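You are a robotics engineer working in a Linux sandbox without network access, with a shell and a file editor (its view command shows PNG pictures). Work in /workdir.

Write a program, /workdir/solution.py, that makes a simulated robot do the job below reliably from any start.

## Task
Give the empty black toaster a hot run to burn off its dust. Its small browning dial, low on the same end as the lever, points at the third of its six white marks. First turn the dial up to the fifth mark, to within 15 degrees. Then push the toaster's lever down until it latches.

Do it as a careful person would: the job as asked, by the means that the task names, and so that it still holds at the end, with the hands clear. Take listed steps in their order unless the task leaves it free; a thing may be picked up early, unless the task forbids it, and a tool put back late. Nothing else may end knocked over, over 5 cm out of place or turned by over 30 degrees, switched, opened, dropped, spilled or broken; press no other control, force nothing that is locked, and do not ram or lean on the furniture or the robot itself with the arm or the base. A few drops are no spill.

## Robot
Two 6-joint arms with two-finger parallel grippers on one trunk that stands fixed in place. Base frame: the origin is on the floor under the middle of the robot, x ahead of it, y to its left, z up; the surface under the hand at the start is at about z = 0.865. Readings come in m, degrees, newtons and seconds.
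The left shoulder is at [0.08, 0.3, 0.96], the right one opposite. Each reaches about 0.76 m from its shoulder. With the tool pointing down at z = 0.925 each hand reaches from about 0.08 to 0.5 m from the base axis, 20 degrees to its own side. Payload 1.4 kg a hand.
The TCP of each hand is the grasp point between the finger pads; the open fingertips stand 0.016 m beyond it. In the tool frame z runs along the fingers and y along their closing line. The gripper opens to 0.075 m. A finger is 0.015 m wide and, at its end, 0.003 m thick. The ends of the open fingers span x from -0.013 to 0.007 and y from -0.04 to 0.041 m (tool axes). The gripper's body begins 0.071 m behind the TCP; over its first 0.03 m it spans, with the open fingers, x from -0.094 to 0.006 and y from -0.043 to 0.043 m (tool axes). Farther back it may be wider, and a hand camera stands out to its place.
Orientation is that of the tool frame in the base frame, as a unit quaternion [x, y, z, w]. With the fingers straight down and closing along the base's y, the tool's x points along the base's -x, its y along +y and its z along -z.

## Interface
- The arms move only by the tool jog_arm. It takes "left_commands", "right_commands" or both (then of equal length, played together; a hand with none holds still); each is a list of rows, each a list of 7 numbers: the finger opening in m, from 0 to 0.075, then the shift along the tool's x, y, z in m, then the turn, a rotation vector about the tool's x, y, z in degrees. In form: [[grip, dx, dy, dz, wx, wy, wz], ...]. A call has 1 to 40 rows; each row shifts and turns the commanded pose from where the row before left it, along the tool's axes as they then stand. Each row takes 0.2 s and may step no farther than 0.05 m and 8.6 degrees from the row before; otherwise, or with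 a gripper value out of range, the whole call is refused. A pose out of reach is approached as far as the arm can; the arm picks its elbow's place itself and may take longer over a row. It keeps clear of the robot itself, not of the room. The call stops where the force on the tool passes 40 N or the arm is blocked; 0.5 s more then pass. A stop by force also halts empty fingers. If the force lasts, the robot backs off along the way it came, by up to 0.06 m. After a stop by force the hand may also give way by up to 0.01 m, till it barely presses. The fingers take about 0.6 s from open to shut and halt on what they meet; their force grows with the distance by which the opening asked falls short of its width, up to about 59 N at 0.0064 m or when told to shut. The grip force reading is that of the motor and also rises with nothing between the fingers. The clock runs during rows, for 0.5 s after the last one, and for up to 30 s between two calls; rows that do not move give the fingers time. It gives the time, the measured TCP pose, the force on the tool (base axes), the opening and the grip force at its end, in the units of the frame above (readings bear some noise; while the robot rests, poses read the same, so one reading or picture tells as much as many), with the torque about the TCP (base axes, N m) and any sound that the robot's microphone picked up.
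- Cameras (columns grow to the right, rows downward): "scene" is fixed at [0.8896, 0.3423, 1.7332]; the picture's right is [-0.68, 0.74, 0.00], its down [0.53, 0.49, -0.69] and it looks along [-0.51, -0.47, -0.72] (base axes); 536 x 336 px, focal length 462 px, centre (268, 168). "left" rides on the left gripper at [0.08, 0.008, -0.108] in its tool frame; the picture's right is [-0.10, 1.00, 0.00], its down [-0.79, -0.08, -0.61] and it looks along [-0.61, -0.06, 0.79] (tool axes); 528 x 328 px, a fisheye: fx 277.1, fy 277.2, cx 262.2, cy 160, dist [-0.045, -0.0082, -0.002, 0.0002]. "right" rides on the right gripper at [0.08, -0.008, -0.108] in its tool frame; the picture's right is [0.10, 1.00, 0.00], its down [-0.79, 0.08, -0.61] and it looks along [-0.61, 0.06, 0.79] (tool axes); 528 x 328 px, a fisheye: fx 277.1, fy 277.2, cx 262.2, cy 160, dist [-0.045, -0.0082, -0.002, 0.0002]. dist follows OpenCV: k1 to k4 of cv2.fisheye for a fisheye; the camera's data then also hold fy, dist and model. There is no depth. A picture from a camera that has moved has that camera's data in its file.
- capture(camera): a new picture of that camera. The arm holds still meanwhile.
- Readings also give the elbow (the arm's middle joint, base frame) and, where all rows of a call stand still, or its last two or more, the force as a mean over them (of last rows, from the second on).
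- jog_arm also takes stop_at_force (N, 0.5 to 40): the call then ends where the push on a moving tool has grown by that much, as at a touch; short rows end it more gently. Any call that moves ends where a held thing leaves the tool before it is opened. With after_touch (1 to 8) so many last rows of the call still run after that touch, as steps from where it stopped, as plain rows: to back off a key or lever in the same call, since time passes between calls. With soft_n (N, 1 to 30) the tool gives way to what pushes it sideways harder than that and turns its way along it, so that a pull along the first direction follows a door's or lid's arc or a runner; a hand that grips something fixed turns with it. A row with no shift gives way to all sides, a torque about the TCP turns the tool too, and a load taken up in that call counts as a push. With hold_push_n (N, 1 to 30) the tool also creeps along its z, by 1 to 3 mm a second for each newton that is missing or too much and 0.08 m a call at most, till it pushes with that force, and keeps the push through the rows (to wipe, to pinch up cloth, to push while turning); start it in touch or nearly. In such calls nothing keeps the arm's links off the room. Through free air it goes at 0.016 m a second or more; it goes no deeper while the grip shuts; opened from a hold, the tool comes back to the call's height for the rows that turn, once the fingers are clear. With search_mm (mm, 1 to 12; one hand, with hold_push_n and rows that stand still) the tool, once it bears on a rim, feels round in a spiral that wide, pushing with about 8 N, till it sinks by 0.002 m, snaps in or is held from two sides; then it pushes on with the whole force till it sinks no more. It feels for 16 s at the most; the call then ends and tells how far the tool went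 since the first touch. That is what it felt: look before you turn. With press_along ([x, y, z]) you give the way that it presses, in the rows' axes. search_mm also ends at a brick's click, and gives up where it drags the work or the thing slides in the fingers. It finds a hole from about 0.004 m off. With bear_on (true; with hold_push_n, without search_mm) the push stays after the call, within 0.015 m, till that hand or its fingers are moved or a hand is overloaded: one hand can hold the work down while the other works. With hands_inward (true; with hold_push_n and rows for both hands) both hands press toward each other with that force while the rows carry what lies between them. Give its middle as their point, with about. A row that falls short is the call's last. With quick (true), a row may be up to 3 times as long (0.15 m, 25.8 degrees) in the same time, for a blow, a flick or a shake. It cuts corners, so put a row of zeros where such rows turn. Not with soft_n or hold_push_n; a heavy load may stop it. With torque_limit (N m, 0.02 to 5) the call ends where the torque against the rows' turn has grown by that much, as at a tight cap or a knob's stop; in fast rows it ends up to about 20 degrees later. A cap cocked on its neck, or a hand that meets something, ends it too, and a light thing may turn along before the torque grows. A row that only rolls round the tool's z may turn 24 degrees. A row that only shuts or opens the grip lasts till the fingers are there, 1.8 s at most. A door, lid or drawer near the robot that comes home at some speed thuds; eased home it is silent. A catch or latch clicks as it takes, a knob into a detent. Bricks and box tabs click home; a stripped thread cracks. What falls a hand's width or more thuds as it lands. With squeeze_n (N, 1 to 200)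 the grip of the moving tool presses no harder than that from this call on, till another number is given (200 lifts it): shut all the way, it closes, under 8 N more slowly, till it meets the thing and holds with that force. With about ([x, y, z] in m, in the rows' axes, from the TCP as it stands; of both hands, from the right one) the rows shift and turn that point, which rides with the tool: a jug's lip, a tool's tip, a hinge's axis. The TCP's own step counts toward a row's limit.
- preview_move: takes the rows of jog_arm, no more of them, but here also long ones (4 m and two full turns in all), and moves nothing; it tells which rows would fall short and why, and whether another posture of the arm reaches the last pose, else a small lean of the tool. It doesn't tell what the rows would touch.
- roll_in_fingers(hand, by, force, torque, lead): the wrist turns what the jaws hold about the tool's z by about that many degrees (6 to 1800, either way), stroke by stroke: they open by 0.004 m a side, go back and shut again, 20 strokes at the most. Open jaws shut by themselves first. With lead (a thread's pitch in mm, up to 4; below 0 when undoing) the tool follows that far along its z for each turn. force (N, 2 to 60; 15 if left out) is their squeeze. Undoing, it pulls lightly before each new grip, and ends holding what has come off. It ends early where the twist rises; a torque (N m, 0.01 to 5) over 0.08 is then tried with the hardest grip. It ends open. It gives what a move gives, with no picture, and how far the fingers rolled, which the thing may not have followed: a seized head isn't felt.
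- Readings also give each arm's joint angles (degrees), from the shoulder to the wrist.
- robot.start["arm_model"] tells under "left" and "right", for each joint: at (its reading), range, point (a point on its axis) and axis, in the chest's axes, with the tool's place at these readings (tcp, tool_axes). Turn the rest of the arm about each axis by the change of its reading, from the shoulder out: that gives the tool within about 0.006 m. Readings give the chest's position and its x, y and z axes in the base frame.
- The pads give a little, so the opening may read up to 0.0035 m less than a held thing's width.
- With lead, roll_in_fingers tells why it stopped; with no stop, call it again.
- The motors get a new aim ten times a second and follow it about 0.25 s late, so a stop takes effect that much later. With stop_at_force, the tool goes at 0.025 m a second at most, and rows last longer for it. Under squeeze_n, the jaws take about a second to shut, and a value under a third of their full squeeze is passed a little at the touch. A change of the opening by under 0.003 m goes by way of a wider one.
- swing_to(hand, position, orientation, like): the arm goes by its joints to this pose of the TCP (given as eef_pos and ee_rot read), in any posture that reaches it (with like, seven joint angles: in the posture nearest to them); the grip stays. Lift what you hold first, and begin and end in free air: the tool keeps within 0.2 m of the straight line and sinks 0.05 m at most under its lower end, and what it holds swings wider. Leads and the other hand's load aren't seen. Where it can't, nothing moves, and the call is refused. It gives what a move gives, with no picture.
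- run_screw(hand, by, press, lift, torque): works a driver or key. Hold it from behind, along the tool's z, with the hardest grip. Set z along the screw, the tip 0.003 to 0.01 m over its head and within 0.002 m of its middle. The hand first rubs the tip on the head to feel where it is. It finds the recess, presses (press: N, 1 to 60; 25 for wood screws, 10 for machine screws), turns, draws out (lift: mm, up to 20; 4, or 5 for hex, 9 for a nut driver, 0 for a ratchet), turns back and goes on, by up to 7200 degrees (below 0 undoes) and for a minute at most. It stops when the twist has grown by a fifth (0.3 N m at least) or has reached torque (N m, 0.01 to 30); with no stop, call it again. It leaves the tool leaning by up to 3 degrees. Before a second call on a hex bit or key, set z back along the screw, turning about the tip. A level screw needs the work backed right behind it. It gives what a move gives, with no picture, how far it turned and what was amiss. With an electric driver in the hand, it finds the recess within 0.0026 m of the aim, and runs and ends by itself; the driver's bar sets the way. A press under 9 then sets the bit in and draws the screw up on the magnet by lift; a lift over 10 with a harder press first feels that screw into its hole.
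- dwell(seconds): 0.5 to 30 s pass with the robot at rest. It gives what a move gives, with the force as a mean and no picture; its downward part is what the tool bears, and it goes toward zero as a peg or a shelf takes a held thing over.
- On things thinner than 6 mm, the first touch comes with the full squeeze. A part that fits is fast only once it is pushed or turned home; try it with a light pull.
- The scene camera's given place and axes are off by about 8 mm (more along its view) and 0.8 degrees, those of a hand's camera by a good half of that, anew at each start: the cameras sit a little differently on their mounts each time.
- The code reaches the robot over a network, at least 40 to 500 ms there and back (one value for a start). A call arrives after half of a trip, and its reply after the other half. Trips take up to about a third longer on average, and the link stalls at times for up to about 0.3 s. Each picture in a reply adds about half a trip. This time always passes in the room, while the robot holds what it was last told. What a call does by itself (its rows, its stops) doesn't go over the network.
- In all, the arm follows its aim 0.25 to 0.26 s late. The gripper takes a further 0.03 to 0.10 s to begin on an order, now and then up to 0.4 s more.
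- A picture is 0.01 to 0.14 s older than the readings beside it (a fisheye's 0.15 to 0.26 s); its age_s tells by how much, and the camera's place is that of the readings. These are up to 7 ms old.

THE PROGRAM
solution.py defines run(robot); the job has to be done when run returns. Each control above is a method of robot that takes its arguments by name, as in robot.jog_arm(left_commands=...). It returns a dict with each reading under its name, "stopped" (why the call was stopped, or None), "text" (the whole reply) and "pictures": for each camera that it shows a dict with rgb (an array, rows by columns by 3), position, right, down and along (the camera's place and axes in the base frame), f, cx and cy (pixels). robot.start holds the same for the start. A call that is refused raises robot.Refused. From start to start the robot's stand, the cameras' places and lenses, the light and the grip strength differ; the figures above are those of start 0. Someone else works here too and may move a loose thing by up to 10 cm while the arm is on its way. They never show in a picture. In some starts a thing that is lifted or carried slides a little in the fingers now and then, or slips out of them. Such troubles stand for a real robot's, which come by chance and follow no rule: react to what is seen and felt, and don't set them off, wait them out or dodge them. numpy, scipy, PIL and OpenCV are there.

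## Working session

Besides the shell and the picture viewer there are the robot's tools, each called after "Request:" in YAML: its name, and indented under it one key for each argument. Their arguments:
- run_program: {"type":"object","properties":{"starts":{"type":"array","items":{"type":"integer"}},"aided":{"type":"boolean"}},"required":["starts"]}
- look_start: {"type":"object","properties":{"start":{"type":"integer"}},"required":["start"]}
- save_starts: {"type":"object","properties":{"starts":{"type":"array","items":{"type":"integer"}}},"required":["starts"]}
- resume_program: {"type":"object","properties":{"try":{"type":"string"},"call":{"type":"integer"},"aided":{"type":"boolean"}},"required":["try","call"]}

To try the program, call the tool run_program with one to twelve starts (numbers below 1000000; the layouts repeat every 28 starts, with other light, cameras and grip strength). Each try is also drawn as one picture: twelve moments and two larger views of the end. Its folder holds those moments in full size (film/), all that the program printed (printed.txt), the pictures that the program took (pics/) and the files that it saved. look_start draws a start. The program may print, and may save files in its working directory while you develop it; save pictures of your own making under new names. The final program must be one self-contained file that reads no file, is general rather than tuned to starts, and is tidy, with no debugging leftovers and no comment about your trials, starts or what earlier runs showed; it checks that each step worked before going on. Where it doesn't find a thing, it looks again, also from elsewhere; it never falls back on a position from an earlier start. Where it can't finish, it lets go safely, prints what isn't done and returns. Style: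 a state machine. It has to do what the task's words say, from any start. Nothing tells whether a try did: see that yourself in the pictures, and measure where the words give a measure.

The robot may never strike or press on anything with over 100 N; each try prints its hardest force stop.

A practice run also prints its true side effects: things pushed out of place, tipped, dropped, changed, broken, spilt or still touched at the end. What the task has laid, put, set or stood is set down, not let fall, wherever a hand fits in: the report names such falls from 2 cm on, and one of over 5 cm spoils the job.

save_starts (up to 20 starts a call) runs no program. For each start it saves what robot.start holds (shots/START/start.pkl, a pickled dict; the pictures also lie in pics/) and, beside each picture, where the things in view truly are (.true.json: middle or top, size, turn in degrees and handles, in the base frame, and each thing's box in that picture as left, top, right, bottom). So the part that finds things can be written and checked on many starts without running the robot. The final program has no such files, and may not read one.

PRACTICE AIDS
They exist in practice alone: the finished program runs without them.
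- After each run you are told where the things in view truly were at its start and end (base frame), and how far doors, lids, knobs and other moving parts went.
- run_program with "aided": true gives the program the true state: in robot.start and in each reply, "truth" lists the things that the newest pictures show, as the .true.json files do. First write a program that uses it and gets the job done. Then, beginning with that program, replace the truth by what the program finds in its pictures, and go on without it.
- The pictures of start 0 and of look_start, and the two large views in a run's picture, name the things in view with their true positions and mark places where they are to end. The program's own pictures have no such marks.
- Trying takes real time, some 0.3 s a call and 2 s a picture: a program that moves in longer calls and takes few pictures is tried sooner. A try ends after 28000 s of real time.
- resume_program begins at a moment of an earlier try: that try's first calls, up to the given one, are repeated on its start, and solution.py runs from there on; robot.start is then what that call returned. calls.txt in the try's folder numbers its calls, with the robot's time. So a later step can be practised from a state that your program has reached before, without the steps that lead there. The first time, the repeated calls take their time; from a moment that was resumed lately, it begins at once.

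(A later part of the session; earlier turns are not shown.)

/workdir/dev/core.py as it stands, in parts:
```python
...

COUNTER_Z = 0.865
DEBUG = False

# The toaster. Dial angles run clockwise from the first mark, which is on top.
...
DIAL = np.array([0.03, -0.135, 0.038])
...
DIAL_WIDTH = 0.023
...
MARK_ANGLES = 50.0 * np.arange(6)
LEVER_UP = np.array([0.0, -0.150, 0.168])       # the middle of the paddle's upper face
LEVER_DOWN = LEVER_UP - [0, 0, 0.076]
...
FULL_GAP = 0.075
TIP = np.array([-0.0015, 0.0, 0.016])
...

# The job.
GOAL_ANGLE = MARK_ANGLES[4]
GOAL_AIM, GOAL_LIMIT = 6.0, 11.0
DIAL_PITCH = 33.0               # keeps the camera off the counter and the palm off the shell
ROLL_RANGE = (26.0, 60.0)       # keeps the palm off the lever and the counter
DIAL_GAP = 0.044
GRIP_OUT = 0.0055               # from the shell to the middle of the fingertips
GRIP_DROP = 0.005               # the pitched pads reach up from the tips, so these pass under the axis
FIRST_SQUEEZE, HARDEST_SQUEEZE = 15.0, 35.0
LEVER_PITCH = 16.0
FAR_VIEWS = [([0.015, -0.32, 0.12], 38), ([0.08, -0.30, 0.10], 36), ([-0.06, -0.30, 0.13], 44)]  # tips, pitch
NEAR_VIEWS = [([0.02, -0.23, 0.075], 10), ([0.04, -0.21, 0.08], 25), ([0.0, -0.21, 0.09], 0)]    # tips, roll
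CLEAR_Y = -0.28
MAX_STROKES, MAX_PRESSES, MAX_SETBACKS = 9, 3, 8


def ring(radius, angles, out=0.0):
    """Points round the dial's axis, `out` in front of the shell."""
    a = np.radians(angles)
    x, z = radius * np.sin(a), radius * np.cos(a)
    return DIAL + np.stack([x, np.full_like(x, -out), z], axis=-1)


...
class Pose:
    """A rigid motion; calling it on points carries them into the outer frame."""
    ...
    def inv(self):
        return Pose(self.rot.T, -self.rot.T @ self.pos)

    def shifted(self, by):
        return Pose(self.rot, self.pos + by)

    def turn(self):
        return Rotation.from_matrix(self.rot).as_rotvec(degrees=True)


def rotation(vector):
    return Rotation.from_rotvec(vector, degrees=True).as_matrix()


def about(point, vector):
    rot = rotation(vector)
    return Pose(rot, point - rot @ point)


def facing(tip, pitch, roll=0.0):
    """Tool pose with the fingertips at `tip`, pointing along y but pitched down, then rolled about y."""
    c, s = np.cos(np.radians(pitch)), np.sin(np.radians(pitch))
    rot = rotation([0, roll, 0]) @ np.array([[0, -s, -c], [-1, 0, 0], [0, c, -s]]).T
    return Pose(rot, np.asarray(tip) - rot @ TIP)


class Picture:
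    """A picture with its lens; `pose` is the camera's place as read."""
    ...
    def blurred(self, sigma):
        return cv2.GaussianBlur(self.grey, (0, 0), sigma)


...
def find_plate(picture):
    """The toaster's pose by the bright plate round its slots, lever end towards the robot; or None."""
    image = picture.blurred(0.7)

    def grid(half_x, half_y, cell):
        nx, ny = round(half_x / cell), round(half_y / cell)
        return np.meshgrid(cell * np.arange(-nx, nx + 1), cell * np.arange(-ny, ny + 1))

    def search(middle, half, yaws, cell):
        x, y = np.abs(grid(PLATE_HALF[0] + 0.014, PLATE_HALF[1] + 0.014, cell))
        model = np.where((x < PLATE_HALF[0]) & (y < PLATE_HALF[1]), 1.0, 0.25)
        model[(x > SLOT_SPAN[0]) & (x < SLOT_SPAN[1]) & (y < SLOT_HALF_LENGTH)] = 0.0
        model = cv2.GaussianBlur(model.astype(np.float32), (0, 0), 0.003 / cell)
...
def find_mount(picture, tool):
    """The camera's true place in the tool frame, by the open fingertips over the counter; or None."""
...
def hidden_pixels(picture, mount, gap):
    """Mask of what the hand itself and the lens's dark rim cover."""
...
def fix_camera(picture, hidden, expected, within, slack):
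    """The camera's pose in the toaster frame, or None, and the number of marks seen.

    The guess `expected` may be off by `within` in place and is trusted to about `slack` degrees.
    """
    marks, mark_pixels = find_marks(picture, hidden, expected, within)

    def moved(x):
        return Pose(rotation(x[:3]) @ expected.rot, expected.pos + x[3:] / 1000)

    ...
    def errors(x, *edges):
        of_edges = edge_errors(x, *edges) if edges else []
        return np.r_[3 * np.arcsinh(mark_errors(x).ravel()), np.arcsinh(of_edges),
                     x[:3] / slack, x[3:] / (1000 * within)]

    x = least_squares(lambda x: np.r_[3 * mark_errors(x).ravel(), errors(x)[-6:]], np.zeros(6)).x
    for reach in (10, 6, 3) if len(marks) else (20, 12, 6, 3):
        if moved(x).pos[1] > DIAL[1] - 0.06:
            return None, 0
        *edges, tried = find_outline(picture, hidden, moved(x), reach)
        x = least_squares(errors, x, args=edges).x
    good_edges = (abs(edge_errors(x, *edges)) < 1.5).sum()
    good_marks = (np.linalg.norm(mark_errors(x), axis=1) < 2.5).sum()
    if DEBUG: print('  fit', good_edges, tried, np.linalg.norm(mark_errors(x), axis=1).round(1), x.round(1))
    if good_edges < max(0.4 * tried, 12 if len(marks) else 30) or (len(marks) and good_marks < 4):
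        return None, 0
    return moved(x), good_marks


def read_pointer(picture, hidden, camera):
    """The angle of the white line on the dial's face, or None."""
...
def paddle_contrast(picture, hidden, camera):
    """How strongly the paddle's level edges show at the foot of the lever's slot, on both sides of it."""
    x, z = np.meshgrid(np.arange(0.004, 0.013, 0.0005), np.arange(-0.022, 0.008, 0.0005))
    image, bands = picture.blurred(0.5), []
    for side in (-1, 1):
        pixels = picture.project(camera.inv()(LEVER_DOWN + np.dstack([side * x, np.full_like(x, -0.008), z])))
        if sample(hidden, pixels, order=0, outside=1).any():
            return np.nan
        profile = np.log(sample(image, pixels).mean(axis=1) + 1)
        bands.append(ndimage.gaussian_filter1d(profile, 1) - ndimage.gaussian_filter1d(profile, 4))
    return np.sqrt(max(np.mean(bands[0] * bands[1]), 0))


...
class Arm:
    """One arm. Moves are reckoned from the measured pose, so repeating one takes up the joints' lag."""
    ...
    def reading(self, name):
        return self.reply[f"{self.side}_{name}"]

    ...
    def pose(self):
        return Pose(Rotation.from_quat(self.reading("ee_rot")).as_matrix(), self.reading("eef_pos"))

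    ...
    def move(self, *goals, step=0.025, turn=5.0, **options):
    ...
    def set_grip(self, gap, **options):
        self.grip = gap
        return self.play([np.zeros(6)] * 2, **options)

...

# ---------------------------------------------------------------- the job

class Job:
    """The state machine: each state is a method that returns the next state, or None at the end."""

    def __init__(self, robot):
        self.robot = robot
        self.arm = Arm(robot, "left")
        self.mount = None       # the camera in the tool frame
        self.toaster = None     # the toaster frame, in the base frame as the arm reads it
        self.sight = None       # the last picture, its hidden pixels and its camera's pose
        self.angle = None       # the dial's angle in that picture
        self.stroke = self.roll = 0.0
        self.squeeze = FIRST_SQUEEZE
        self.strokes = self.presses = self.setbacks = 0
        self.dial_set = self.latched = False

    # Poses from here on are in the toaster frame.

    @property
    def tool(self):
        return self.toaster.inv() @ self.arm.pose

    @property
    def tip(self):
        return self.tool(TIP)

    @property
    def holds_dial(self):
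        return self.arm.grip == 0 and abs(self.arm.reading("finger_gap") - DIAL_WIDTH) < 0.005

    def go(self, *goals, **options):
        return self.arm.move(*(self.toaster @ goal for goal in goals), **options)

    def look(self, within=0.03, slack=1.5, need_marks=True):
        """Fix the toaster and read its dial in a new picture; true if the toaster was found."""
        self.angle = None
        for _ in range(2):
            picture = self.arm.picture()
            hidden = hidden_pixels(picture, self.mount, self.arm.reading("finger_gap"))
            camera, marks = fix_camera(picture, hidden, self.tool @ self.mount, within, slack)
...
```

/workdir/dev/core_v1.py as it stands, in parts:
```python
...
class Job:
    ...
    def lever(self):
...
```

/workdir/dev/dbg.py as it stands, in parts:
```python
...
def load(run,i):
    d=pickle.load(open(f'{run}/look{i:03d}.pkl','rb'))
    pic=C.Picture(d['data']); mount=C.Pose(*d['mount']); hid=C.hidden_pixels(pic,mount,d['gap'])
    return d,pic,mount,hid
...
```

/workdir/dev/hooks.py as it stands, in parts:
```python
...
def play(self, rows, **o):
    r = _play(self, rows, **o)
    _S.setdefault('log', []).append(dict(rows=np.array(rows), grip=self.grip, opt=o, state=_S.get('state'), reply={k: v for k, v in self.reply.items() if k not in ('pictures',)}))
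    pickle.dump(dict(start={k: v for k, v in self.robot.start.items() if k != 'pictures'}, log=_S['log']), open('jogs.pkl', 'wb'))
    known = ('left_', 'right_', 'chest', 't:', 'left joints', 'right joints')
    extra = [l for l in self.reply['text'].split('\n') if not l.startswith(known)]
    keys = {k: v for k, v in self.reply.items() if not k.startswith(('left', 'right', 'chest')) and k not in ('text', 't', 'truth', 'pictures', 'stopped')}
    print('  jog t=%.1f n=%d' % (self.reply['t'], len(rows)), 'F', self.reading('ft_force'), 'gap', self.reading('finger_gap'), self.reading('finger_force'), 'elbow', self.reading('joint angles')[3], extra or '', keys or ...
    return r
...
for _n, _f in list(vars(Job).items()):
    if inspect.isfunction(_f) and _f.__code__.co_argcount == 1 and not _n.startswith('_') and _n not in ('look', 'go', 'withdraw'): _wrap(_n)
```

```bash
cd /workdir; python - <<'E'
s=open('dev/core.py').read()
head=s[:s.index('# ---------------------------------------------------------------- the job')]
head=head.replace('''    image = picture.blurred(0.7)

    def grid(''','''    colourless = np.clip(2 * picture.rgb.min(axis=2) - picture.rgb.max(axis=2), 0, None)
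    image = cv2.GaussianBlur(colourless, (0, 0), 0.7)

    def grid(''')
head=head.replace('''    if good_edges < max(0.4 * tried, 12 if len(marks) else 30) or (len(marks) and good_marks < 4):
        return None, 0
    return moved(x), good_marks
''','''    if good_edges >= (max(0.4 * tried, 12) if good_marks >= 4 else max(0.65 * tried, 30)):
        return moved(x), good_marks >= 4
    return None, False
''').replace('''            return None, 0
''','''            return None, False
''').replace("or None, and the number of marks seen.","or None, and whether the dial's marks bear it out.")
a=head.index('# The job.'); b=head.index('def ring(')
head=head[:a]+'''# The job.
GOAL_ANGLE = MARK_ANGLES[4]
GOAL_AIM, GOAL_LIMIT = 6.0, 11.0
DIAL_PITCH = 33.0               # keeps the camera off the counter and the palm off the shell
LEAST_ROLL, STROKE = 26.0, 34.0  # keep the palm off the lever and the counter
DIAL_GAP = 0.044
GRIP_OUT = 0.0055               # from the shell to the middle of the fingertips
GRIP_DROP = 0.005               # the pitched pads reach up from the tips, so these pass under the axis
FIRST_SQUEEZE, HARDEST_SQUEEZE = 15.0, 35.0
LEVER_PITCH = 16.0
CLEAR_Y = -0.28
FAR_VIEWS = [([0.015, -0.32, 0.12], 38), ([0.08, -0.3, 0.1], 36), ([-0.06, -0.3, 0.13], 44)]  # tips, pitch
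NEAR_VIEWS = [([0.02, -0.23, 0.075], 10), ([0.04, -0.21, 0.08], 25), ([0.0, -0.21, 0.09], 0)]  # tips, roll
SURVEY_HEADINGS = (0, 20, 40, 60)  # inward from straight ahead of the shoulder
MAX_STROKES, MAX_PRESSES, MAX_SETBACKS = 9, 3, 8


'''+head[b:]
head=head.replace('''COUNTER_Z = 0.865
''','''COUNTER_Z = 0.865
SHOULDER = np.array([0.08, 0.3])
''')
job='''# ---------------------------------------------------------------- the job

class Job:
    """The state machine: each state is a method that returns the next state, or None at the end."""

    def __init__(self, robot):
        self.robot = robot
        self.arm = None
        self.mount = None       # the camera in the tool frame
        self.toaster = None     # the toaster frame, in the base frame as the arm reads it
        self.sight = None       # the last picture, its hidden pixels and its camera's pose
        self.angle = None       # the dial's angle in that picture
        self.roll = self.stroke = self.stroke_end = 0.0
        self.squeeze = FIRST_SQUEEZE
        self.strokes = self.presses = self.setbacks = 0
        self.dial_set = self.latched = False

    # Helpers; their poses are in the toaster frame.

    @property
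    def tool(self):
        return self.toaster.inv() @ self.arm.pose

    @property
    def tip(self):
        return self.tool(TIP)

    @property
    def holds_dial(self):
        return self.arm.grip == 0 and abs(self.arm.reading("finger_gap") - DIAL_WIDTH) < 0.005

    def go(self, *goals, **options):
        return self.arm.move(*(self.toaster @ goal for goal in goals), **options)

    def look(self, within=0.03, slack=1.5, need_marks=True):
        """Fix the toaster and read its dial in a new picture; true if the toaster was found."""
        self.angle = None
        for _ in range(2):
            picture = self.arm.picture()
            hidden = hidden_pixels(picture, self.mount, self.arm.reading("finger_gap"))
            camera, by_marks = fix_camera(picture, hidden, self.tool @ self.mount, within, slack)
            if camera and (by_marks or not need_marks):
                self.toaster = self.arm.pose @ self.mount @ camera.inv()
                self.sight = picture, hidden, camera
                self.angle = read_pointer(*self.sight) if by_marks else None
                return True
        return False

    def look_from_afar(self):
        return any(self.go(facing(tip, pitch)) and self.look(within=0.17, slack=5) for tip, pitch in FAR_VIEWS)

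    def steer(self, goal, tolerance, need_marks=True, **options):
        """Go to `goal` and correct by sight; true once the fingertips are within `tolerance` along each axis."""
        for _ in range(5):
            if not (self.go(goal, **options) and self.look(need_marks=need_marks)):
                return False
            askew = np.linalg.norm((goal.inv() @ self.tool).turn())
            if (abs(self.tip - goal(TIP)) < tolerance).all() and askew < 4:
                return True
        return False

    def at_dial(self, out):
        return about(DIAL, [0, self.roll, 0]) @ facing(DIAL - [0, out, GRIP_DROP], DIAL_PITCH)

    def withdraw(self):
        """Let go, draw the hand straight away from the toaster and open it."""
        if self.holds_dial:
            self.arm.set_grip(DIAL_GAP)
        if self.toaster:
            self.go(self.tool.shifted([0, min(CLEAR_Y - self.tip[1], 0), 0.025]), step=0.015)
        self.arm.set_grip(FULL_GAP)

    def setback(self, what):
        print(f"Setback: {what}.")
        self.setbacks += 1
        return self.back_off if self.setbacks <= MAX_SETBACKS else self.leave

    # States: finding the toaster.

    def choose_hand(self):
        """Take the hand on the side that the lever end is turned to."""
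        toaster = find_plate(Picture(self.robot.start["pictures"]["scene"]))
        self.arm = Arm(self.robot, "right" if toaster and toaster.rot[1, 1] > 0 else "left")
        return self.calibrate

    def calibrate(self):
        """Lift the hand and find its camera's place against the open fingertips."""
        for shift in ([0, 0, 0.12], [0.03, -0.04, 0], [-0.03, 0.08, -0.04], [0, -0.04, -0.04]):
            self.arm.move(self.arm.pose.shifted(shift))
            self.mount = find_mount(self.arm.picture(), self.arm.pose)
            if self.mount:
                return self.locate
        print("The hand's camera does not show the fingertips.")
        return self.leave

    def locate(self):
        """Find the toaster in the scene picture, then its dial with the hand's camera."""
        toaster = find_plate(self.arm.picture("scene"))
        if toaster is None:
            return self.survey
        self.toaster = toaster
        return self.read_dial if self.look_from_afar() else self.survey

    def survey(self):
        """Look for the dial with the hand's camera alone, swinging round the shoulder."""
        sign = 1 if self.arm.side == "left" else -1
        for heading in SURVEY_HEADINGS:
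            shoulder = Pose(rotation([0, 0, -90 - sign * heading]), [*SHOULDER * [1, sign], COUNTER_Z])
            self.toaster = shoulder @ Pose(pos=[0, 0.75, 0])
            if self.go(facing([0, -0.38, 0.13], 38)) and self.look(within=0.3, slack=12) and self.look_from_afar():
                return self.read_dial
        return self.setback("the toaster's dial is not in sight")

    def read_dial(self):
        for tip, roll in NEAR_VIEWS:
            if self.go(facing(tip, 35, roll)) and self.look(within=0.12, slack=3) and self.angle is not None:
                return self.plan
        return self.setback("the dial cannot be read")

    def plan(self):
        """Choose the dial's next stroke; once the dial is set, go on to the lever."""
        remaining = GOAL_ANGLE - self.angle
        spent = self.strokes >= MAX_STROKES
        self.dial_set = abs(remaining) < (GOAL_LIMIT if spent or self.presses else GOAL_AIM)
        if self.dial_set:
            return self.leave if self.latched or self.presses >= MAX_PRESSES else self.reach_lever
        if spent:
            return self.leave
        count = np.ceil((abs(remaining) - GOAL_AIM / 2) / STROKE)
        self.stroke = np.clip(remaining / count, -STROKE, STROKE)
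        self.stroke_end = self.angle + self.stroke
        self.roll = LEAST_ROLL + max(-self.stroke, 0)
        return self.reach_dial

    # States: the dial.

    def reach_dial(self):
        """Bring the open fingers round the dial."""
        self.arm.grip = DIAL_GAP
        there = (self.steer(self.at_dial(0.04).shifted([0, 0, 0.004]), [0.007, 0.008, 0.009])
                 and self.steer(self.at_dial(0.02), [0.005, 0.007, 0.007], step=0.008)
                 and self.steer(self.at_dial(GRIP_OUT), [0.005, 0.0025, 0.007], step=0.005))
        return self.grip_dial if there else self.setback("the fingers did not get round the dial")

    def grip_dial(self):
        self.arm.set_grip(0.0, squeeze_n=self.squeeze)
        if self.holds_dial:
            return self.turn_dial
        self.arm.set_grip(DIAL_GAP)
        return self.setback("the dial is not between the fingers")

    def turn_dial(self):
        """Swing the hand about the dial's axis by one stroke."""
        self.strokes += 1
        start = self.tool
        turned = self.go(*(about(DIAL, [0, a, 0]) @ start for a in np.linspace(0, self.stroke, 11)[1:]))
        return self.release_dial if turned else self.setback("the turn was stopped")

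    def release_dial(self):
        """Let go, draw back and see whether the dial followed; if not, grip harder next time."""
        self.arm.set_grip(DIAL_GAP)
        clear = self.go(self.tool.shifted([0, -0.04, 0.014]), step=0.012)
        if not (clear and self.look() and self.angle is not None):
            return self.setback("the dial cannot be read")
        if abs(self.angle - self.stroke_end) > abs(self.stroke) / 2:
            self.squeeze = min(self.squeeze + 10, HARDEST_SQUEEZE)
        return self.plan

    # States: the lever.

    def reach_lever(self):
        """Bring the shut fingertips over the lever's paddle."""
        over = facing(LEVER_UP + [0, 0, 0.018], LEVER_PITCH)
        there = (self.go(facing([0.01, -0.22, 0.08], 30)) and self.look()
                 and self.arm.set_grip(0.0, squeeze_n=FIRST_SQUEEZE)
                 and self.steer(over.shifted([0, -0.045, 0]), [0.012, 0.012, 0.01], need_marks=False)
                 and self.steer(over, [0.006, 0.004, 0.01], need_marks=False, step=0.012))
        return self.press_lever if there else self.setback("the fingertips did not get over the lever")

    def press_lever(self):
        """Push down in steps, kept on the paddle by sight, till the lever goes no farther."""
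        self.presses += 1
        stalls = 0
        for _ in range(14):
            height = self.tip[2] - LEVER_DOWN[2]
            at_stop = height < 0.007
            if at_stop:
                goal = self.tool.shifted([0, 0, -0.008])
            else:
                goal = facing(LEVER_DOWN + [0, 0, max(height - 0.016, -0.002)], LEVER_PITCH)
            if not (self.go(goal, step=0.005) and self.look(need_marks=False)):
                break
            offset = self.tip - LEVER_DOWN
            if abs(offset[0]) > 0.015 or abs(offset[1]) > 0.012 or offset[2] < -0.012:
                return self.setback("the fingertips are off the paddle")
            stalls = stalls + 1 if height - offset[2] < 0.002 else 0
            if stalls >= (1 if at_stop else 3):
                break
        return self.release_lever

    def release_lever(self):
        """Lift the fingertips off the paddle and draw back."""
        lifted = self.tool.shifted([0, -0.006, 0.035])
        clear = self.go(lifted, step=0.01) and self.go(lifted.shifted([0, -0.05, 0]), step=0.015)
        return self.confirm if clear else self.setback("the hand did not come off the lever")

    def confirm(self):
        """With the hand away, see that the slots glow or the lever stays down, and read the dial again."""
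        self.arm.grip = FULL_GAP
        seen = self.go(facing([0.01, -0.22, 0.11], 35)) and self.look()
        self.latched = (glowing_share(self.arm.picture("scene")) > 0.03
                        or seen and paddle_contrast(*self.sight) > 0.016)
        if seen and self.angle is not None:
            return self.plan
        return self.leave if self.latched else self.setback("the lever did not latch")

    # States: giving way.

    def back_off(self):
        """Draw away and begin anew by looking."""
        self.withdraw()
        return self.locate if self.mount else self.calibrate

    def leave(self):
        self.withdraw()
        return None


def run(robot):
    job = Job(robot)
    state = job.choose_hand
    while state:
        try:
            state = state()
        except robot.Refused as refusal:
            state = None if state == job.leave else job.setback(f"a call was refused ({refusal})")
    if not job.dial_set:
        print("Not done: the dial is not at its fifth mark.")
    if not job.latched:
        print("Not done: the lever is not latched.")
    if job.dial_set and job.latched:
        print("Done: the dial is at its fifth mark and the lever is latched.")
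'''
open('dev/core.py','w').write(head+job)
h=open('dev/hooks.py').read()
h=h.replace("('look', 'go', 'withdraw')","('look', 'go', 'withdraw', 'look_from_afar')")
h+='''
_gs, _pc = glowing_share, paddle_contrast
def glowing_share(p):
    v = _gs(p); print('glow %.3f' % v); return v
'''
open('dev/hooks.py','w').write(h)
E
cat > dev/force_survey.py <<'E'

_fp = find_plate
def find_plate(p): return None
_pc0 = paddle_contrast
def paddle_contrast(*a):
    v = _pc0(*a); print('paddle %.3f' % v); return v
E
cat dev/core.py dev/hooks.py dev/force_survey.py > solution.py; python -c "import solution"
```

```text
(no output)
```

Request:
run_program:
  starts: [5,6,7]
  aided: true

```text
start 5: the program ran to its end; ended at 119 s after 84 calls; force stops 0; side effects: none; picture: runs/009_start5/film.png
truly, at the start (base frame, m): toaster browning dial middle [0.599, -0.04, 0.903], turned to 100.0 degrees (shut 0.0, open 250.0); toaster lever middle [0.692, -0.104, 0.991], slid to -0.0 (shut 0.0, open 0.076); linen drawer middle [0.57, -0.063, 0.746], slid to -0.0 (shut 0.0, open 0.38); slice of bread middle [0.694, -0.51, 0.894]; toaster middle [0.712, -0.128, 0.96], turned -140.0 degrees; cutlery drawer middle [0.57, 0.597, 0.746], slid to 0.0 (shut 0.0, open 0.38); measuring jug middle [0.705, 0.49, 0.937], turned -130.0 degrees; toaster cancel button middle [0.647, -0.004, 0.903], slid to -0.0 (shut 0.0, open 0.002); wooden board middle [0.785, -0.53, 0.876], turned -2.0 degrees
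truly, at the end (base frame, m): toaster browning dial middle [0.599, -0.04, 0.903], turned to 200.2 degrees (shut 0.0, open 250.0); toaster lever middle [0.692, -0.104, 0.916], slid to 0.0754 (shut 0.0, open 0.076); toaster cancel button middle [0.647, -0.004, 0.903], slid to -0.0 (shut 0.0, open 0.002); toaster middle [0.712, -0.128, 0.96], turned -140.0 degrees; linen drawer middle [0.57, -0.063, 0.746], slid to -0.0 (shut 0.0, open 0.38); slice of bread middle [0.694, -0.51, 0.894]; spray bottle trigger middle [0.949, 0.133, 1.09], turned to -0.0 degrees (shut 0.0, open 20.0); wooden board middle [0.785, -0.53, 0.876], turned -2.0 degrees
truly, parts that move: toaster browning dial turns from 0 (shut) to 250 (open) degrees: 100 at the start, 100 to 201.2 on the way, 200.2 at the end; toaster lever slides from 0 (shut) to 76 (open) mm: -0 at the start, -0 to 75.8 on the way, 75.4 at the end; linen drawer slides from 0 (shut) to 380 (open) mm: -0 at the start, -0 to -0 on the way, -0 at the end; cutlery drawer slides from 0 (shut) to 380 (open) mm: 0 at the start, 0 to 0 on the way, 0 at the end; toaster cancel button slides from 0 (shut) to 2 (open) mm: -0 at the start, -0 to -0 on the way, -0 at the end; dial turns from 0 (shut) to 355 (open) degrees: 0 at the start, 0 to 0 on the way, 0 at the end; spray bottle trigger turns from 0 (shut) to 20 (open) degrees: -0 at the start, -0 to -0 on the way, -0 at the end
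an, tilt: [2.8, 46.7]'] {'head pan, tilt': [2.8, 46.7]}
look 27 True tip-dial [-31.3 -13.3 104.9] tip-lever [ -1.3   1.7 -25.1] pitch 14.7 roll 0.4 yaw 0.1 jump [-1.1  0.1 -0.3] [ 0.3 -0.  -0.3] angle None [200.4, 0.0248] ([0.712, -0.128, 0.96], -140.0)
  jog t=101.1 n=4 F [-0.3, 0.0, 4.3] gap 0.0 5.8 elbow 86.5 ['head pan, tilt: [2.8, 46.7]'] {'head pan, tilt': [2.8, 46.7]}
look 28 True tip-dial [-31.7 -14.6  94.7] tip-lever [ -1.7   0.4 -35.3] pitch 15.3 roll 0.5 yaw 0.1 jump [-0.6  0.3  0.4] [ 0.1  0.1 -0.1] angle None [200.3, 0.0351] ([0.712, -0.128, 0.96], -140.0)
  jog t=103.4 n=4 F [-0.8, -0.2, 4.0] gap 0.0 5.5 elbow 87.5 ['head pan, tilt: [2.8, 46.7]'] {'head pan, tilt': [2.8, 46.7]}
look 29 True tip-dial [-33.4 -13.1  84.4] tip-lever [ -3.4   1.9 -45.6] pitch 15.5 roll 0.5 yaw 1.1 jump [-1.8  1.1  1.7] [-0.1  0.  -0.8] angle None [200.2, 0.0465] ([0.712, -0.128, 0.96], -140.0)
  jog t=105.8 n=4 F [0.2, 0.4, 3.8] gap 0.0 6.3 elbow 90.6 ['head pan, tilt: [2.8, 46.7]'] {'head pan, tilt': [2.8, 46.7]}
look 30 True tip-dial [-28.1 -19.4  55.1] tip-lever [  1.9  -4.4 -74.9] pitch 18.1 roll -0.6 yaw -1.2 jump [-0.  -0.1 -1. ] [-0.3  0.2  1.4] angle 198.2 [200.2, 0.0757] ([0.712, -0.128, 0.96], -140.0)
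  jog t=107.8 n=2 F [1.0, 0.9, 3.3] gap 0.0 6.3 elbow 91.0 ['head pan, tilt: [2.8, 46.7]'] {'head pan, tilt': [2.8, 46.7]}
look 31 True tip-dial [-28.8 -17.5  55.2] tip-lever [  1.2  -2.5 -74.8] pitch 17.4 roll -0.0 yaw -1.5 jump [0.1 0.2 0.7] [-0.1  0.   0.1] angle 198.1 [200.2, 0.0758] ([0.712, -0.128, 0.96], -140.0)
== release_lever
  jog t=110.1 n=4 F [0.9, 0.8, -1.9] gap 0.0 5.7 elbow 90.8 ['head pan, tilt: [2.8, 46.7]'] {'head pan, tilt': [2.8, 46.7]}
  jog t=112.2 n=5 F [4.1, -1.4, -0.8] gap 0.0 6.0 elbow 102.2 ['head pan, tilt: [2.8, 46.7]'] {'head pan, tilt': [2.8, 46.7]}
== confirm
  jog t=114.2 n=4 F [-4.2, 2.2, -0.7] gap 0.075 0.0 elbow 88.3 ['head pan, tilt: [2.8, 46.7]'] {'head pan, tilt': [2.8, 46.7]}
look 32 True tip-dial [-23.2 -94.6  79.3] tip-lever [  6.8 -79.6 -50.7] pitch 33.3 roll 0.9 yaw 0.1 jump [-0.3 -7.1 -3.5] [0.2 0.3 0.1] angle 197.8 [200.2, 0.0754] ([0.712, -0.128, 0.96], -140.0)
glow 0.000
paddle 0.035
== plan
== leave
  jog t=117.0 n=4 F [4.1, -2.0, 0.8] gap 0.075 0.0 elbow 95.3 ['head pan, tilt: [2.8, 46.7]'] {'head pan, tilt': [2.8, 46.7]}
  jog t=118.5 n=2 F [3.6, -2.4, 1.4] gap 0.075 0.2 elbow 95.4 ['head pan, tilt: [2.8, 46.7]'] {'head pan, tilt': [2.8, 46.7]}
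Done: the dial is at its fifth mark and the lever is latched.

start 6: the program ran to its end; ended at 103 s after 86 calls; force stops 0; side effects: none; picture: runs/009_start6/film.png
truly, at the start (base frame, m): toaster browning dial middle [0.549, -0.04, 0.903], turned to 100.0 degrees (shut 0.0, open 250.0); toaster lever middle [0.642, -0.104, 0.991], slid to -0.0 (shut 0.0, open 0.076); toaster middle [0.662, -0.128, 0.96], turned -140.0 degrees; slice of bread middle [0.644, -0.51, 0.894]; measuring jug middle [0.655, 0.49, 0.937], turned -130.0 degrees; toaster cancel button middle [0.597, -0.004, 0.903], slid to -0.0 (shut 0.0, open 0.002); wooden board middle [0.735, -0.53, 0.876], turned -2.0 degrees; rice beaker middle [0.815, 0.4, 0.92], turned -90.0 degrees; mug middle [0.62, 0.665, 0.912], turned -150.0 degrees; teaspoon middle [0.75, 0.58, 0.872], turned -85.0 degrees
truly, at the end (base frame, m): toaster browning dial middle [0.549, -0.04, 0.903], turned to 200.2 degrees (shut 0.0, open 250.0); toaster lever middle [0.642, -0.104, 0.916], slid to 0.0754 (shut 0.0, open 0.076); toaster cancel button middle [0.597, -0.004, 0.903], slid to -0.0 (shut 0.0, open 0.002); toaster middle [0.662, -0.128, 0.96], turned -140.0 degrees; slice of bread middle [0.644, -0.51, 0.894]; wooden board middle [0.735, -0.53, 0.876], turned -2.0 degrees; spray bottle trigger middle [0.899, 0.133, 1.09], turned to -0.0 degrees (shut 0.0, open 20.0)
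truly, parts that move: toaster browning dial turns from 0 (shut) to 250 (open) degrees: 100 at the start, 99.9 to 200.6 on the way, 200.2 at the end; toaster lever slides from 0 (shut) to 76 (open) mm: -0 at the start, -0 to 76 on the way, 75.4 at the end; toaster cancel button slides from 0 (shut) to 2 (open) mm: -0 at the start, -0 to -0 on the way, -0 at the end; linen drawer slides from 0 (shut) to 380 (open) mm: -0 at the start, -0 to -0 on the way, -0 at the end; dial turns from 0 (shut) to 355 (open) degrees: 0 at the start, 0 to 0 on the way, 0 at the end; spray bottle trigger turns from 0 (shut) to 20 (open) degrees: -0 at the start, -0 to -0 on the way, -0 at the end
([0.662, -0.128, 0.96], -140.0)
  jog t=82.7 n=4 F [1.5, 0.4, 2.6] gap 0.0 1.8 elbow 96.5  
look 26 True tip-dial [-29.5 -13.2 118.6] tip-lever [  0.5   1.8 -11.4] pitch 14.5 roll 0.3 yaw 0.0 jump [ 0.5  0.1 -0.3] [ 0.4  0.1 -0.2] angle None [200.5, 0.0119] ([0.662, -0.128, 0.96], -140.0)
  jog t=84.6 n=4 F [-0.6, 0.0, 3.7] gap 0.0 2.1 elbow 97.2  
look 27 True tip-dial [-29.2 -14.7 106.5] tip-lever [  0.8   0.3 -23.5] pitch 15.1 roll 0.4 yaw 0.6 jump [ 0.  -0.1 -0.7] [ 0.3 -0.1 -0.1] angle None [200.4, 0.0232] ([0.662, -0.128, 0.96], -140.0)
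  jog t=86.6 n=4 F [0.0, -1.1, 3.9] gap 0.0 1.2 elbow 98.0  
look 28 True tip-dial [-30.9 -12.7  95.1] tip-lever [ -0.9   2.3 -34.9] pitch 15.3 roll 0.3 yaw 0.8 jump [-0.6  0.3  0.5] [ 0.   0.1 -0.5] angle None [200.4, 0.0347] ([0.662, -0.128, 0.96], -140.0)
  jog t=88.6 n=4 F [-0.8, -0.3, 3.9] gap 0.0 1.8 elbow 100.1  
look 29 True tip-dial [-32.  -14.4  84.8] tip-lever [ -2.    0.6 -45.2] pitch 15.2 roll 0.3 yaw 0.5 jump [-1.2  0.2  0.7] [ 0.1  0.1 -0.2] angle None [200.3, 0.0454] ([0.662, -0.128, 0.96], -140.0)
  jog t=90.5 n=4 F [0.1, 0.9, 2.9] gap 0.0 2.0 elbow 102.4  
look 30 True tip-dial [-31.7 -20.1  61. ] tip-lever [ -1.7  -5.1 -69. ] pitch 17.7 roll -0.3 yaw -0.9 jump [-3.4  0.8  6.9] [0.6 0.6 0.9] angle 198.5 [200.3, 0.0754] ([0.662, -0.128, 0.96], -140.0)
  jog t=92.1 n=2 F [-0.9, 1.3, 5.0] gap 0.0 1.8 elbow 103.3  
look 31 True tip-dial [-30.  -24.6  45.6] tip-lever [ -0.   -9.6 -84.4] pitch 19.4 roll -1.0 yaw -1.0 jump [ 0.5 -2.4 -6.6] [-1.  -0.3 -0. ] angle 198.8 [200.2, 0.0758] ([0.662, -0.128, 0.96], -140.0)
  jog t=93.7 n=2 F [-4.9, 3.6, 6.4] gap 0.0 2.4 elbow 104.0  
look 32 True tip-dial [-30.  -24.4  45.2] tip-lever [  0.   -9.4 -84.8] pitch 18.6 roll -0.7 yaw -1.0 jump [0.1 0.1 0.7] [ 0.1 -0.1 -0.1] angle 198.7 [200.2, 0.076] ([0.662, -0.128, 0.96], -140.0)
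== release_lever
  jog t=95.6 n=4 F [-0.4, -0.1, -2.0] gap 0.0 2.0 elbow 103.3  
  jog t=97.4 n=4 F [3.9, -1.5, 0.4] gap 0.0 2.1 elbow 112.9  
== confirm
  jog t=99.1 n=4 F [-5.1, 2.4, -1.2] gap 0.075 0.1 elbow 99.2  
look 33 True tip-dial [-22.4 -93.2  78. ] tip-lever [  7.6 -78.2 -52. ] pitch 34.4 roll 0.7 yaw 0.1 jump [-1.8 -3.2 -0.5] [-0.3  0.5  0. ] angle 200.5 [200.2, 0.0754] ([0.662, -0.128, 0.96], -140.0)
glow 0.000
paddle 0.031
== plan
== leave
  jog t=101.2 n=4 F [3.8, -1.5, 1.0] gap 0.075 0.1 elbow 105.3  
  jog t=102.6 n=2 F [3.4, -1.5, 0.9] gap 0.075 0.0 elbow 105.3  
Done: the dial is at its fifth mark and the lever is latched.

start 7: the program ran to its end; ended at 110 s after 83 calls; force stops 0; side effects: none; picture: runs/009_start7/film.png
truly, at the start (base frame, m): toaster browning dial middle [0.599, -0.09, 0.903], turned to 100.0 degrees (shut 0.0, open 250.0); toaster lever middle [0.692, -0.154, 0.991], slid to -0.0 (shut 0.0, open 0.076); linen drawer middle [0.57, -0.113, 0.746], slid to -0.0 (shut 0.0, open 0.38); cutlery drawer middle [0.57, 0.547, 0.746], slid to 0.0 (shut 0.0, open 0.38); toaster middle [0.712, -0.178, 0.96], turned -140.0 degrees; measuring jug middle [0.705, 0.44, 0.937], turned -130.0 degrees; toaster cancel button middle [0.647, -0.054, 0.903], slid to -0.0 (shut 0.0, open 0.002); slice of bread middle [0.694, -0.56, 0.894]; mug middle [0.67, 0.615, 0.912], turned -150.0 degrees
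truly, at the end (base frame, m): toaster browning dial middle [0.599, -0.09, 0.903], turned to 200.1 degrees (shut 0.0, open 250.0); toaster lever middle [0.692, -0.154, 0.916], slid to 0.0754 (shut 0.0, open 0.076); toaster cancel button middle [0.647, -0.054, 0.903], slid to -0.0 (shut 0.0, open 0.002); linen drawer middle [0.57, -0.113, 0.746], slid to -0.0 (shut 0.0, open 0.38); toaster middle [0.712, -0.178, 0.96], turned -140.0 degrees; slice of bread middle [0.694, -0.56, 0.894]; spray bottle trigger middle [0.949, 0.083, 1.09], turned to -0.0 degrees (shut 0.0, open 20.0)
truly, parts that move: toaster browning dial turns from 0 (shut) to 250 (open) degrees: 100 at the start, 100 to 200.4 on the way, 200.1 at the end; toaster lever slides from 0 (shut) to 76 (open) mm: -0 at the start, -0 to 75.9 on the way, 75.4 at the end; linen drawer slides from 0 (shut) to 380 (open) mm: -0 at the start, -0 to -0 on the way, -0 at the end; cutlery drawer slides from 0 (shut) to 380 (open) mm: 0 at the start, 0 to 0 on the way, 0 at the end; toaster cancel button slides from 0 (shut) to 2 (open) mm: -0 at the start, -0 to -0 on the way, -0 at the end; dial turns from 0 (shut) to 355 (open) degrees: 0 at the start, 0 to 0 on the way, 0 at the end; spray bottle trigger turns from 0 (shut) to 20 (open) degrees: -0 at the start, -0 to -0 on the way, -0 at the end
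[-19.4, 42.1]}
look 27 True tip-dial [-30.7 -14.9  96.2] tip-lever [ -0.7   0.1 -33.8] pitch 15.3 roll 0.1 yaw 0.3 jump [-0.7 -0.2  0.1] [ 0.  -0.1 -0.4] angle None [200.2, 0.0335] ([0.712, -0.178, 0.96], -140.0)
  jog t=93.7 n=4 F [1.0, -0.7, 4.1] gap 0.0 9.7 elbow 73.3 ['head pan, tilt: [-19.4, 42.1]'] {'head pan, tilt': [-19.4, 42.1]}
look 28 True tip-dial [-31.9 -13.7  88.2] tip-lever [ -1.9   1.3 -41.8] pitch 15.2 roll 0.5 yaw 0.6 jump [-0.9 -0.2  0.8] [ 0.   0.1 -0.4] angle None [200.2, 0.0421] ([0.712, -0.178, 0.96], -140.0)
  jog t=95.9 n=4 F [-0.7, 0.9, 3.9] gap 0.0 9.5 elbow 75.8 ['head pan, tilt: [-19.4, 42.1]'] {'head pan, tilt': [-19.4, 42.1]}
look 29 True tip-dial [-31.3 -14.9  77. ] tip-lever [ -1.3   0.1 -53. ] pitch 15.5 roll 0.5 yaw -0.1 jump [-0.1 -0.2  1.2] [-0.2  0.  -0.1] angle None [200.1, 0.0542] ([0.712, -0.178, 0.96], -140.0)
  jog t=98.0 n=4 F [0.6, -0.4, 4.6] gap 0.0 9.7 elbow 77.6 ['head pan, tilt: [-19.4, 42.1]'] {'head pan, tilt': [-19.4, 42.1]}
look 30 True tip-dial [-28.7 -17.8  55.1] tip-lever [  1.3  -2.8 -74.9] pitch 16.9 roll 0.1 yaw -0.8 jump [ 0.6 -0.6 -0.4] [-0.1  0.1  1.1] angle 198.9 [200.1, 0.0759] ([0.712, -0.178, 0.96], -140.0)
  jog t=99.8 n=2 F [-0.6, 0.2, 4.7] gap 0.0 9.7 elbow 78.2 ['head pan, tilt: [-19.4, 42.1]'] {'head pan, tilt': [-19.4, 42.1]}
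look 31 True tip-dial [-29.1 -16.3  55. ] tip-lever [  0.9  -1.3 -75. ] pitch 15.9 roll 0.5 yaw -0.9 jump [ 0.3 -0.  -0.1] [ 0.2  0.1 -0.1] angle 198.4 [200.1, 0.0759] ([0.712, -0.178, 0.96], -140.0)
== release_lever
  jog t=102.0 n=4 F [-0.7, 0.4, -1.1] gap 0.0 9.6 elbow 76.7 ['head pan, tilt: [-19.4, 42.1]'] {'head pan, tilt': [-19.4, 42.1]}
  jog t=104.0 n=5 F [4.9, -2.0, 0.6] gap 0.0 9.0 elbow 91.7 ['head pan, tilt: [-19.4, 42.1]'] {'head pan, tilt': [-19.4, 42.1]}
== confirm
  jog t=105.9 n=4 F [-5.7, 2.3, -1.0] gap 0.0749 0.1 elbow 73.2 ['head pan, tilt: [-19.4, 42.1]'] {'head pan, tilt': [-19.4, 42.1]}
look 32 True tip-dial [-21.2 -87.6  84.1] tip-lever [  8.8 -72.6 -45.9] pitch 33.4 roll 0.1 yaw -0.2 jump [-0.2  1.   0.9] [ 0.1 -0.3  0.1] angle 199.4 [200.1, 0.0754] ([0.712, -0.178, 0.96], -140.0)
glow 0.000
paddle 0.047
== plan
== leave
  jog t=108.6 n=5 F [4.9, -2.5, 0.6] gap 0.0749 0.0 elbow 84.9 ['head pan, tilt: [-19.4, 42.1]'] {'head pan, tilt': [-19.4, 42.1]}
  jog t=110.0 n=2 F [4.0, -1.4, 1.4] gap 0.0749 0.0 elbow 84.9 ['head pan, tilt: [-19.4, 42.1]'] {'head pan, tilt': [-19.4, 42.1]}
Done: the dial is at its fifth mark and the lever is latched.
```

```bash
cd /workdir; for s in 5 6 7; do echo; grep -v "^  jog" runs/009_start$s/printed.txt | sed 's/tip-lever \[[^]]*\]//; s/(\[0.[67].*//' | cut -c1-170 | head -12; grep -cE "False" runs/009_start$s/printed.txt; grep Setback runs/009_start$s/printed.txt; done
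```

```text
== choose_hand
== calibrate
== locate
== survey
look 1 False tip-dial [ -30.9 -243.8   89.3]  pitch 39.1 roll 0.0 yaw 0.1 jump [0. 0. 0.] [0. 0. 0.] angle None [100.0, -0.0] 
look 2 False tip-dial [ -31.9 -246.3   91.9]  pitch 37.7 roll 0.1 yaw -0.8 jump [0. 0. 0.] [0. 0. 0.] angle None [100.0, -0.0] 
look 3 True tip-dial [ 105.3 -242.9   76.4]  pitch 42.1 roll 0.2 yaw -12.0 jump [135.4   2.9 -14.3] [-2.9 -0.2 12.1] angle 98.5 [100.0, -0.0] 
look 4 True tip-dial [  -3.7 -174.6   93.3]  pitch 38.5 roll -1.1 yaw 0.9 jump [8.  6.7 7. ] [-0.9 -1.7 -0.3] angle 97.6 [100.0, -0.0] 
== read_dial
look 5 True tip-dial [-11.8 -96.2  37.6]  pitch 36.8 roll 9.0 yaw -0.3 jump [-2.8  4.1  3.9] [-0.9  0.2  0.2] angle 96.9 [100.0, -0.0] 
== plan
== reach_dial
2

== choose_hand
== calibrate
== locate
== survey
look 1 False tip-dial [ -28.4 -243.5   92.8]  pitch 38.5 roll -0.2 yaw 0.2 jump [0. 0. 0.] [0. 0. 0.] angle None [100.0, -0.0] 
look 2 False tip-dial [ -32.4 -246.8   92.2]  pitch 37.8 roll 0.3 yaw -0.4 jump [0. 0. 0.] [0. 0. 0.] angle None [100.0, -0.0] 
look 3 True tip-dial [  70.6 -211.3   88.3]  pitch 40.3 roll -0.4 yaw -10.8 jump [100.9  34.4  -2.3] [-1.2 -0.5 10.7] angle 99.7 [100.0, -0.0] 
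look 4 True tip-dial [  -7.8 -177.    85.3]  pitch 37.9 roll -0.3 yaw -0.9 jump [5.3 4.9 0.5] [-0.3 -0.5  0.6] angle 98.6 [100.0, -0.0] 
== read_dial
look 5 True tip-dial [-10.1 -95.1  37.7]  pitch 36.1 roll 9.6 yaw 0.3 jump [-0.9  2.   1.7] [-0.8  0.2  0.2] angle 96.9 [100.0, -0.0] 
== plan
== reach_dial
2

== choose_hand
== calibrate
== locate
== survey
look 1 False tip-dial [ -30.6 -244.7   91.6]  pitch 38.4 roll 0.2 yaw 0.2 jump [0. 0. 0.] [0. 0. 0.] angle None [100.0, -0.0] 
look 2 True tip-dial [ -45.1 -326.9  104. ]  pitch 45.2 roll -1.6 yaw -28.5 jump [-14.1 -79.4  12.3] [ 0.7 -0.9 28.2] angle 95.8 [100.0, -0.0] 
look 3 True tip-dial [ -13.4 -181.2   75.8]  pitch 37.5 roll 0.8 yaw -2.0 jump [ 2.6  1.9 -9.2] [0.2 0.  1.6] angle 99.6 [100.0, -0.0] 
== read_dial
look 4 True tip-dial [ -7.3 -97.1  32.7]  pitch 36.6 roll 9.3 yaw 1.0 jump [ 0.4  0.8 -2.2] [-1.1 -0.  -0.2] angle 96.5 [100.0, -0.0] 
== plan
== reach_dial
look 5 True tip-dial [ -4.1 -38.7  -2. ]  pitch 31.9 roll 25.5 yaw -0.5 jump [-0.8  0.2 -3.1] [ 1.4 -0.2 -0.1] angle 100.1 [100.0, -0.0] 
1
```

View /workdir/runs/009_start7/film.png

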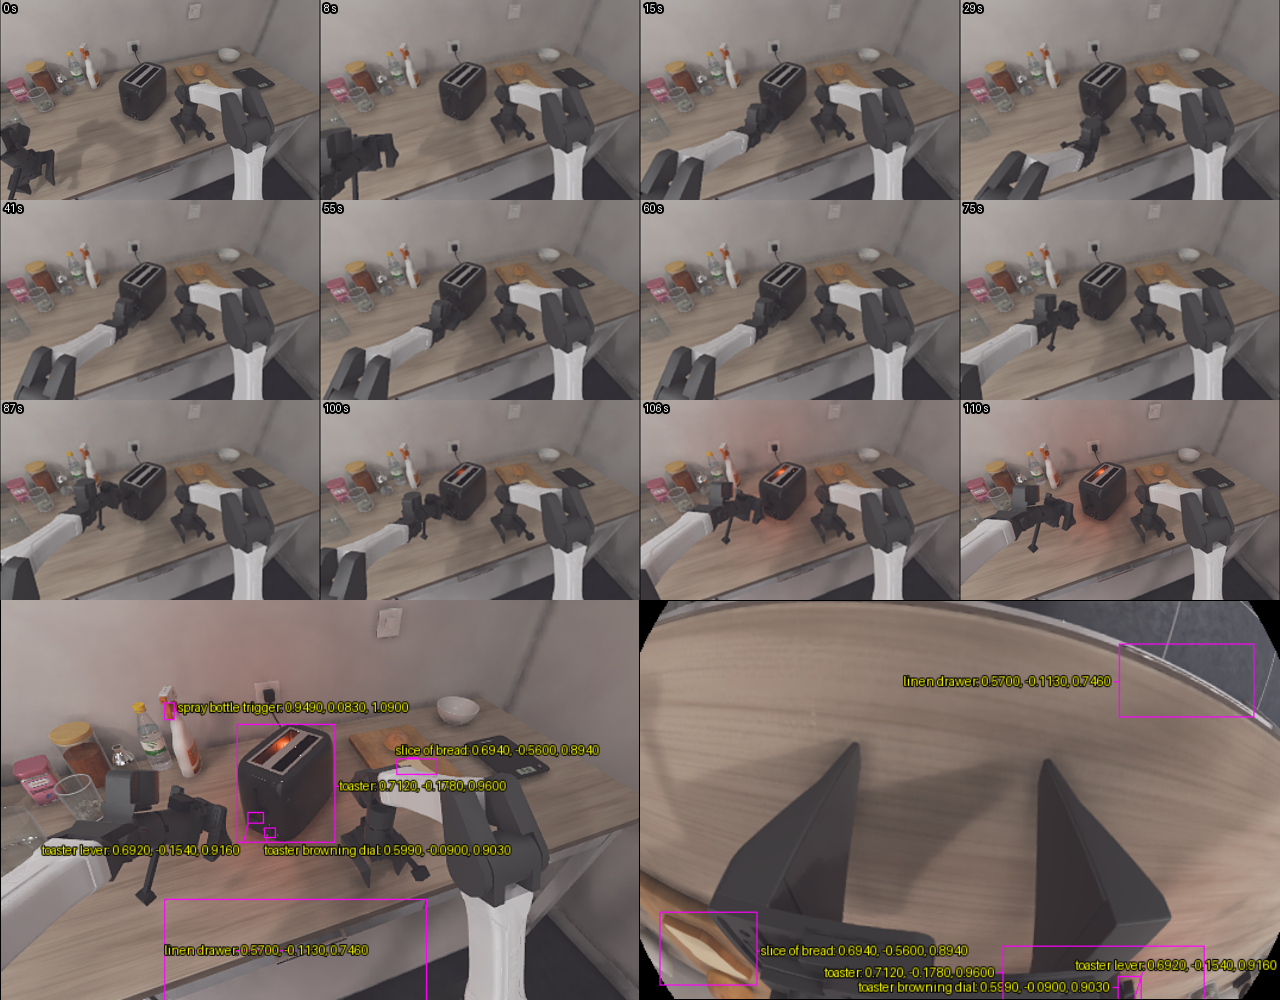

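```bash
cd /workdir; python - <<'E'
s=open('dev/core.py').read()
a=s.index('    def press_lever(self):'); b=s.index('    def release_lever(self):')
s=s[:a]+'''    def press_lever(self):
        """Push down in steps, kept on the paddle by sight, till the lever is down; deeper at each new try."""
        depth = 0.003 * self.presses
        self.presses += 1
        stalls = 0
        for _ in range(14):
            height = self.tip[2] - LEVER_DOWN[2]
            if height < 0.003 - depth or stalls == 3:
                break
            goal = facing(LEVER_DOWN + [0, 0, max(height - 0.016, -0.003 - depth)], LEVER_PITCH)
            if not (self.go(goal, step=0.005) and self.look(need_marks=False)):
                break
            offset = self.tip - LEVER_DOWN
            if abs(offset[0]) > 0.015 or abs(offset[1]) > 0.012 or offset[2] < -0.012:
                return self.setback("the fingertips are off the paddle")
            stalls = stalls + 1 if height - offset[2] < 0.002 else 0
        return self.release_lever

'''+s[b:]
s=s.replace("LEVER_UP = np.array([0.0, -0.150, 0.168])       # the middle of the paddle's upper face","LEVER_UP = np.array([0.0, -0.149, 0.168])  # the middle of the paddle's upper face")
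s=s.replace("np.full_like(x, -0.008), z])))","np.full_like(x, -0.009), z])))")
open('dev/core.py','w').write(s)
h=open('dev/hooks.py').read()
h=h.replace("'right joints')","'right joints', 'head')").replace("('left', 'right', 'chest')) and k","('left', 'right', 'chest', 'head')) and k")
open('dev/hooks.py','w').write(h)
E
cat > dev/fuzz.py <<'E'
import sys,glob,pickle,numpy as np,traceback,warnings,collections
sys.path.insert(0,'/workdir/dev')
import core as C, dbg
from multiprocessing import Pool
np.set_printoptions(precision=1,suppress=True,linewidth=200)
fs=sorted(glob.glob('/workdir/runs/00[89]*/look*.pkl'))
def one(seed):
    rng=np.random.default_rng(seed); f=fs[rng.integers(len(fs))]
    d,pic,mount,hid=dbg.load(f[:-12],int(f[-7:-4]))
    if not d['ok']: return None
    k=d['args'][1]; true=C.Pose(*d['after'])
    wild=seed%5==0
    a=rng.uniform(0,6.283); r=rng.uniform(0.01,0.4 if wild else 0.11)
    M=C.Pose(C.rotation([0,0,rng.normal(0,40 if wild else 3)]),[r*np.cos(a),r*np.sin(a),0])
    try:
        cam,n=C.fix_camera(pic,hid,M@true@mount,k.get('within',.03),k.get('slack',1.5))
        if cam is not None:
            C.read_pointer(pic,hid,cam); C.paddle_contrast(pic,hid,cam)
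    except Exception: return ('crash',f,traceback.format_exc()[-300:])
    if cam is None or (not n and k.get('need_marks',True)): return ('none',d['state'])
    e=((cam@mount.inv())(C.TIP)-true(C.TIP))*1000
    return ('ok',d['state']) if np.linalg.norm(e)<(5 if 'within' not in k else 12) else ('WRONG',d['state'],f[-28:],str(e),str(M.pos*1000),str(M.turn()),bool(n))
with Pool(2) as P: R=[r for r in P.map(one,range(700)) if r]
print(collections.Counter(r[:2] if r[0]!='crash' else 'crash' for r in R))
for r in R:
    if r[0] in('crash','WRONG'): print(r)
E
OMP_NUM_THREADS=1 OPENBLAS_NUM_THREADS=1 timeout 550 python dev/fuzz.py 2>&1 | tail -40; python - <<'E'
import sys,pickle,numpy as np; sys.path.insert(0,'/workdir/dev')
import core as C
class R: pass
ok=[]
for i in range(32):
    r=R(); r.start=pickle.load(open(f'/workdir/shots/{i}/start.pkl','rb')); a=C.Arm(r,'right')
    ok.append(C.find_mount(C.Picture(r.start['pictures']['right']),a.pose) is not None)
print('right-hand mount found',sum(ok),'of',len(ok))
E
```

```text
Counter({('none', 'press_lever'): 141, ('none', 'reach_dial'): 141, ('ok', 'reach_dial'): 107, ('none', 'reach_lever'): 64, ('ok', 'press_lever'): 46, ('none', 'release_dial'): 39, ('ok', 'release_dial'): 30, ('ok', 'view'): 23, ('ok', 'reach_lever'): 20, ('none', 'confirm'): 15, ('ok', 'survey'): 12, ('ok', 'confirm'): 10, ('ok', 'read_dial'): 10, ('none', 'read_dial'): 3, ('WRONG', 'press_lever'): 3, ('none', 'view'): 2, ('none', 'survey'): 2, ('WRONG', 'reach_lever'): 2})
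('WRONG', 'press_lever', '/runs/008_start2/look025.pkl', '[-7.6  1.1  1.9]', '[14.3 19.9  0. ]', '[ 0.   0.  -6.7]', False)
('WRONG', 'reach_lever', '/runs/009_start5/look023.pkl', '[17.  29.5  7. ]', '[-3.2 28.9  0. ]', '[0.  0.  5.3]', False)
('WRONG', 'press_lever', '/runs/008_start4/look024.pkl', '[-5.4  1.2  2.1]', '[-13.3 -12.    0. ]', '[ 0.   0.  -5.3]', False)
('WRONG', 'press_lever', '/runs/008_start3/look026.pkl', '[ 49.9   2.7 -15.1]', '[-23.6 -43.3   0. ]', '[ 0.   0.  35.5]', False)
('WRONG', 'reach_lever', '/runs/009_start7/look022.pkl', '[12.  27.3  6.6]', '[21.7 -8.2  0. ]', '[0.  0.  0.4]', False)
right-hand mount found 32 of 32
```

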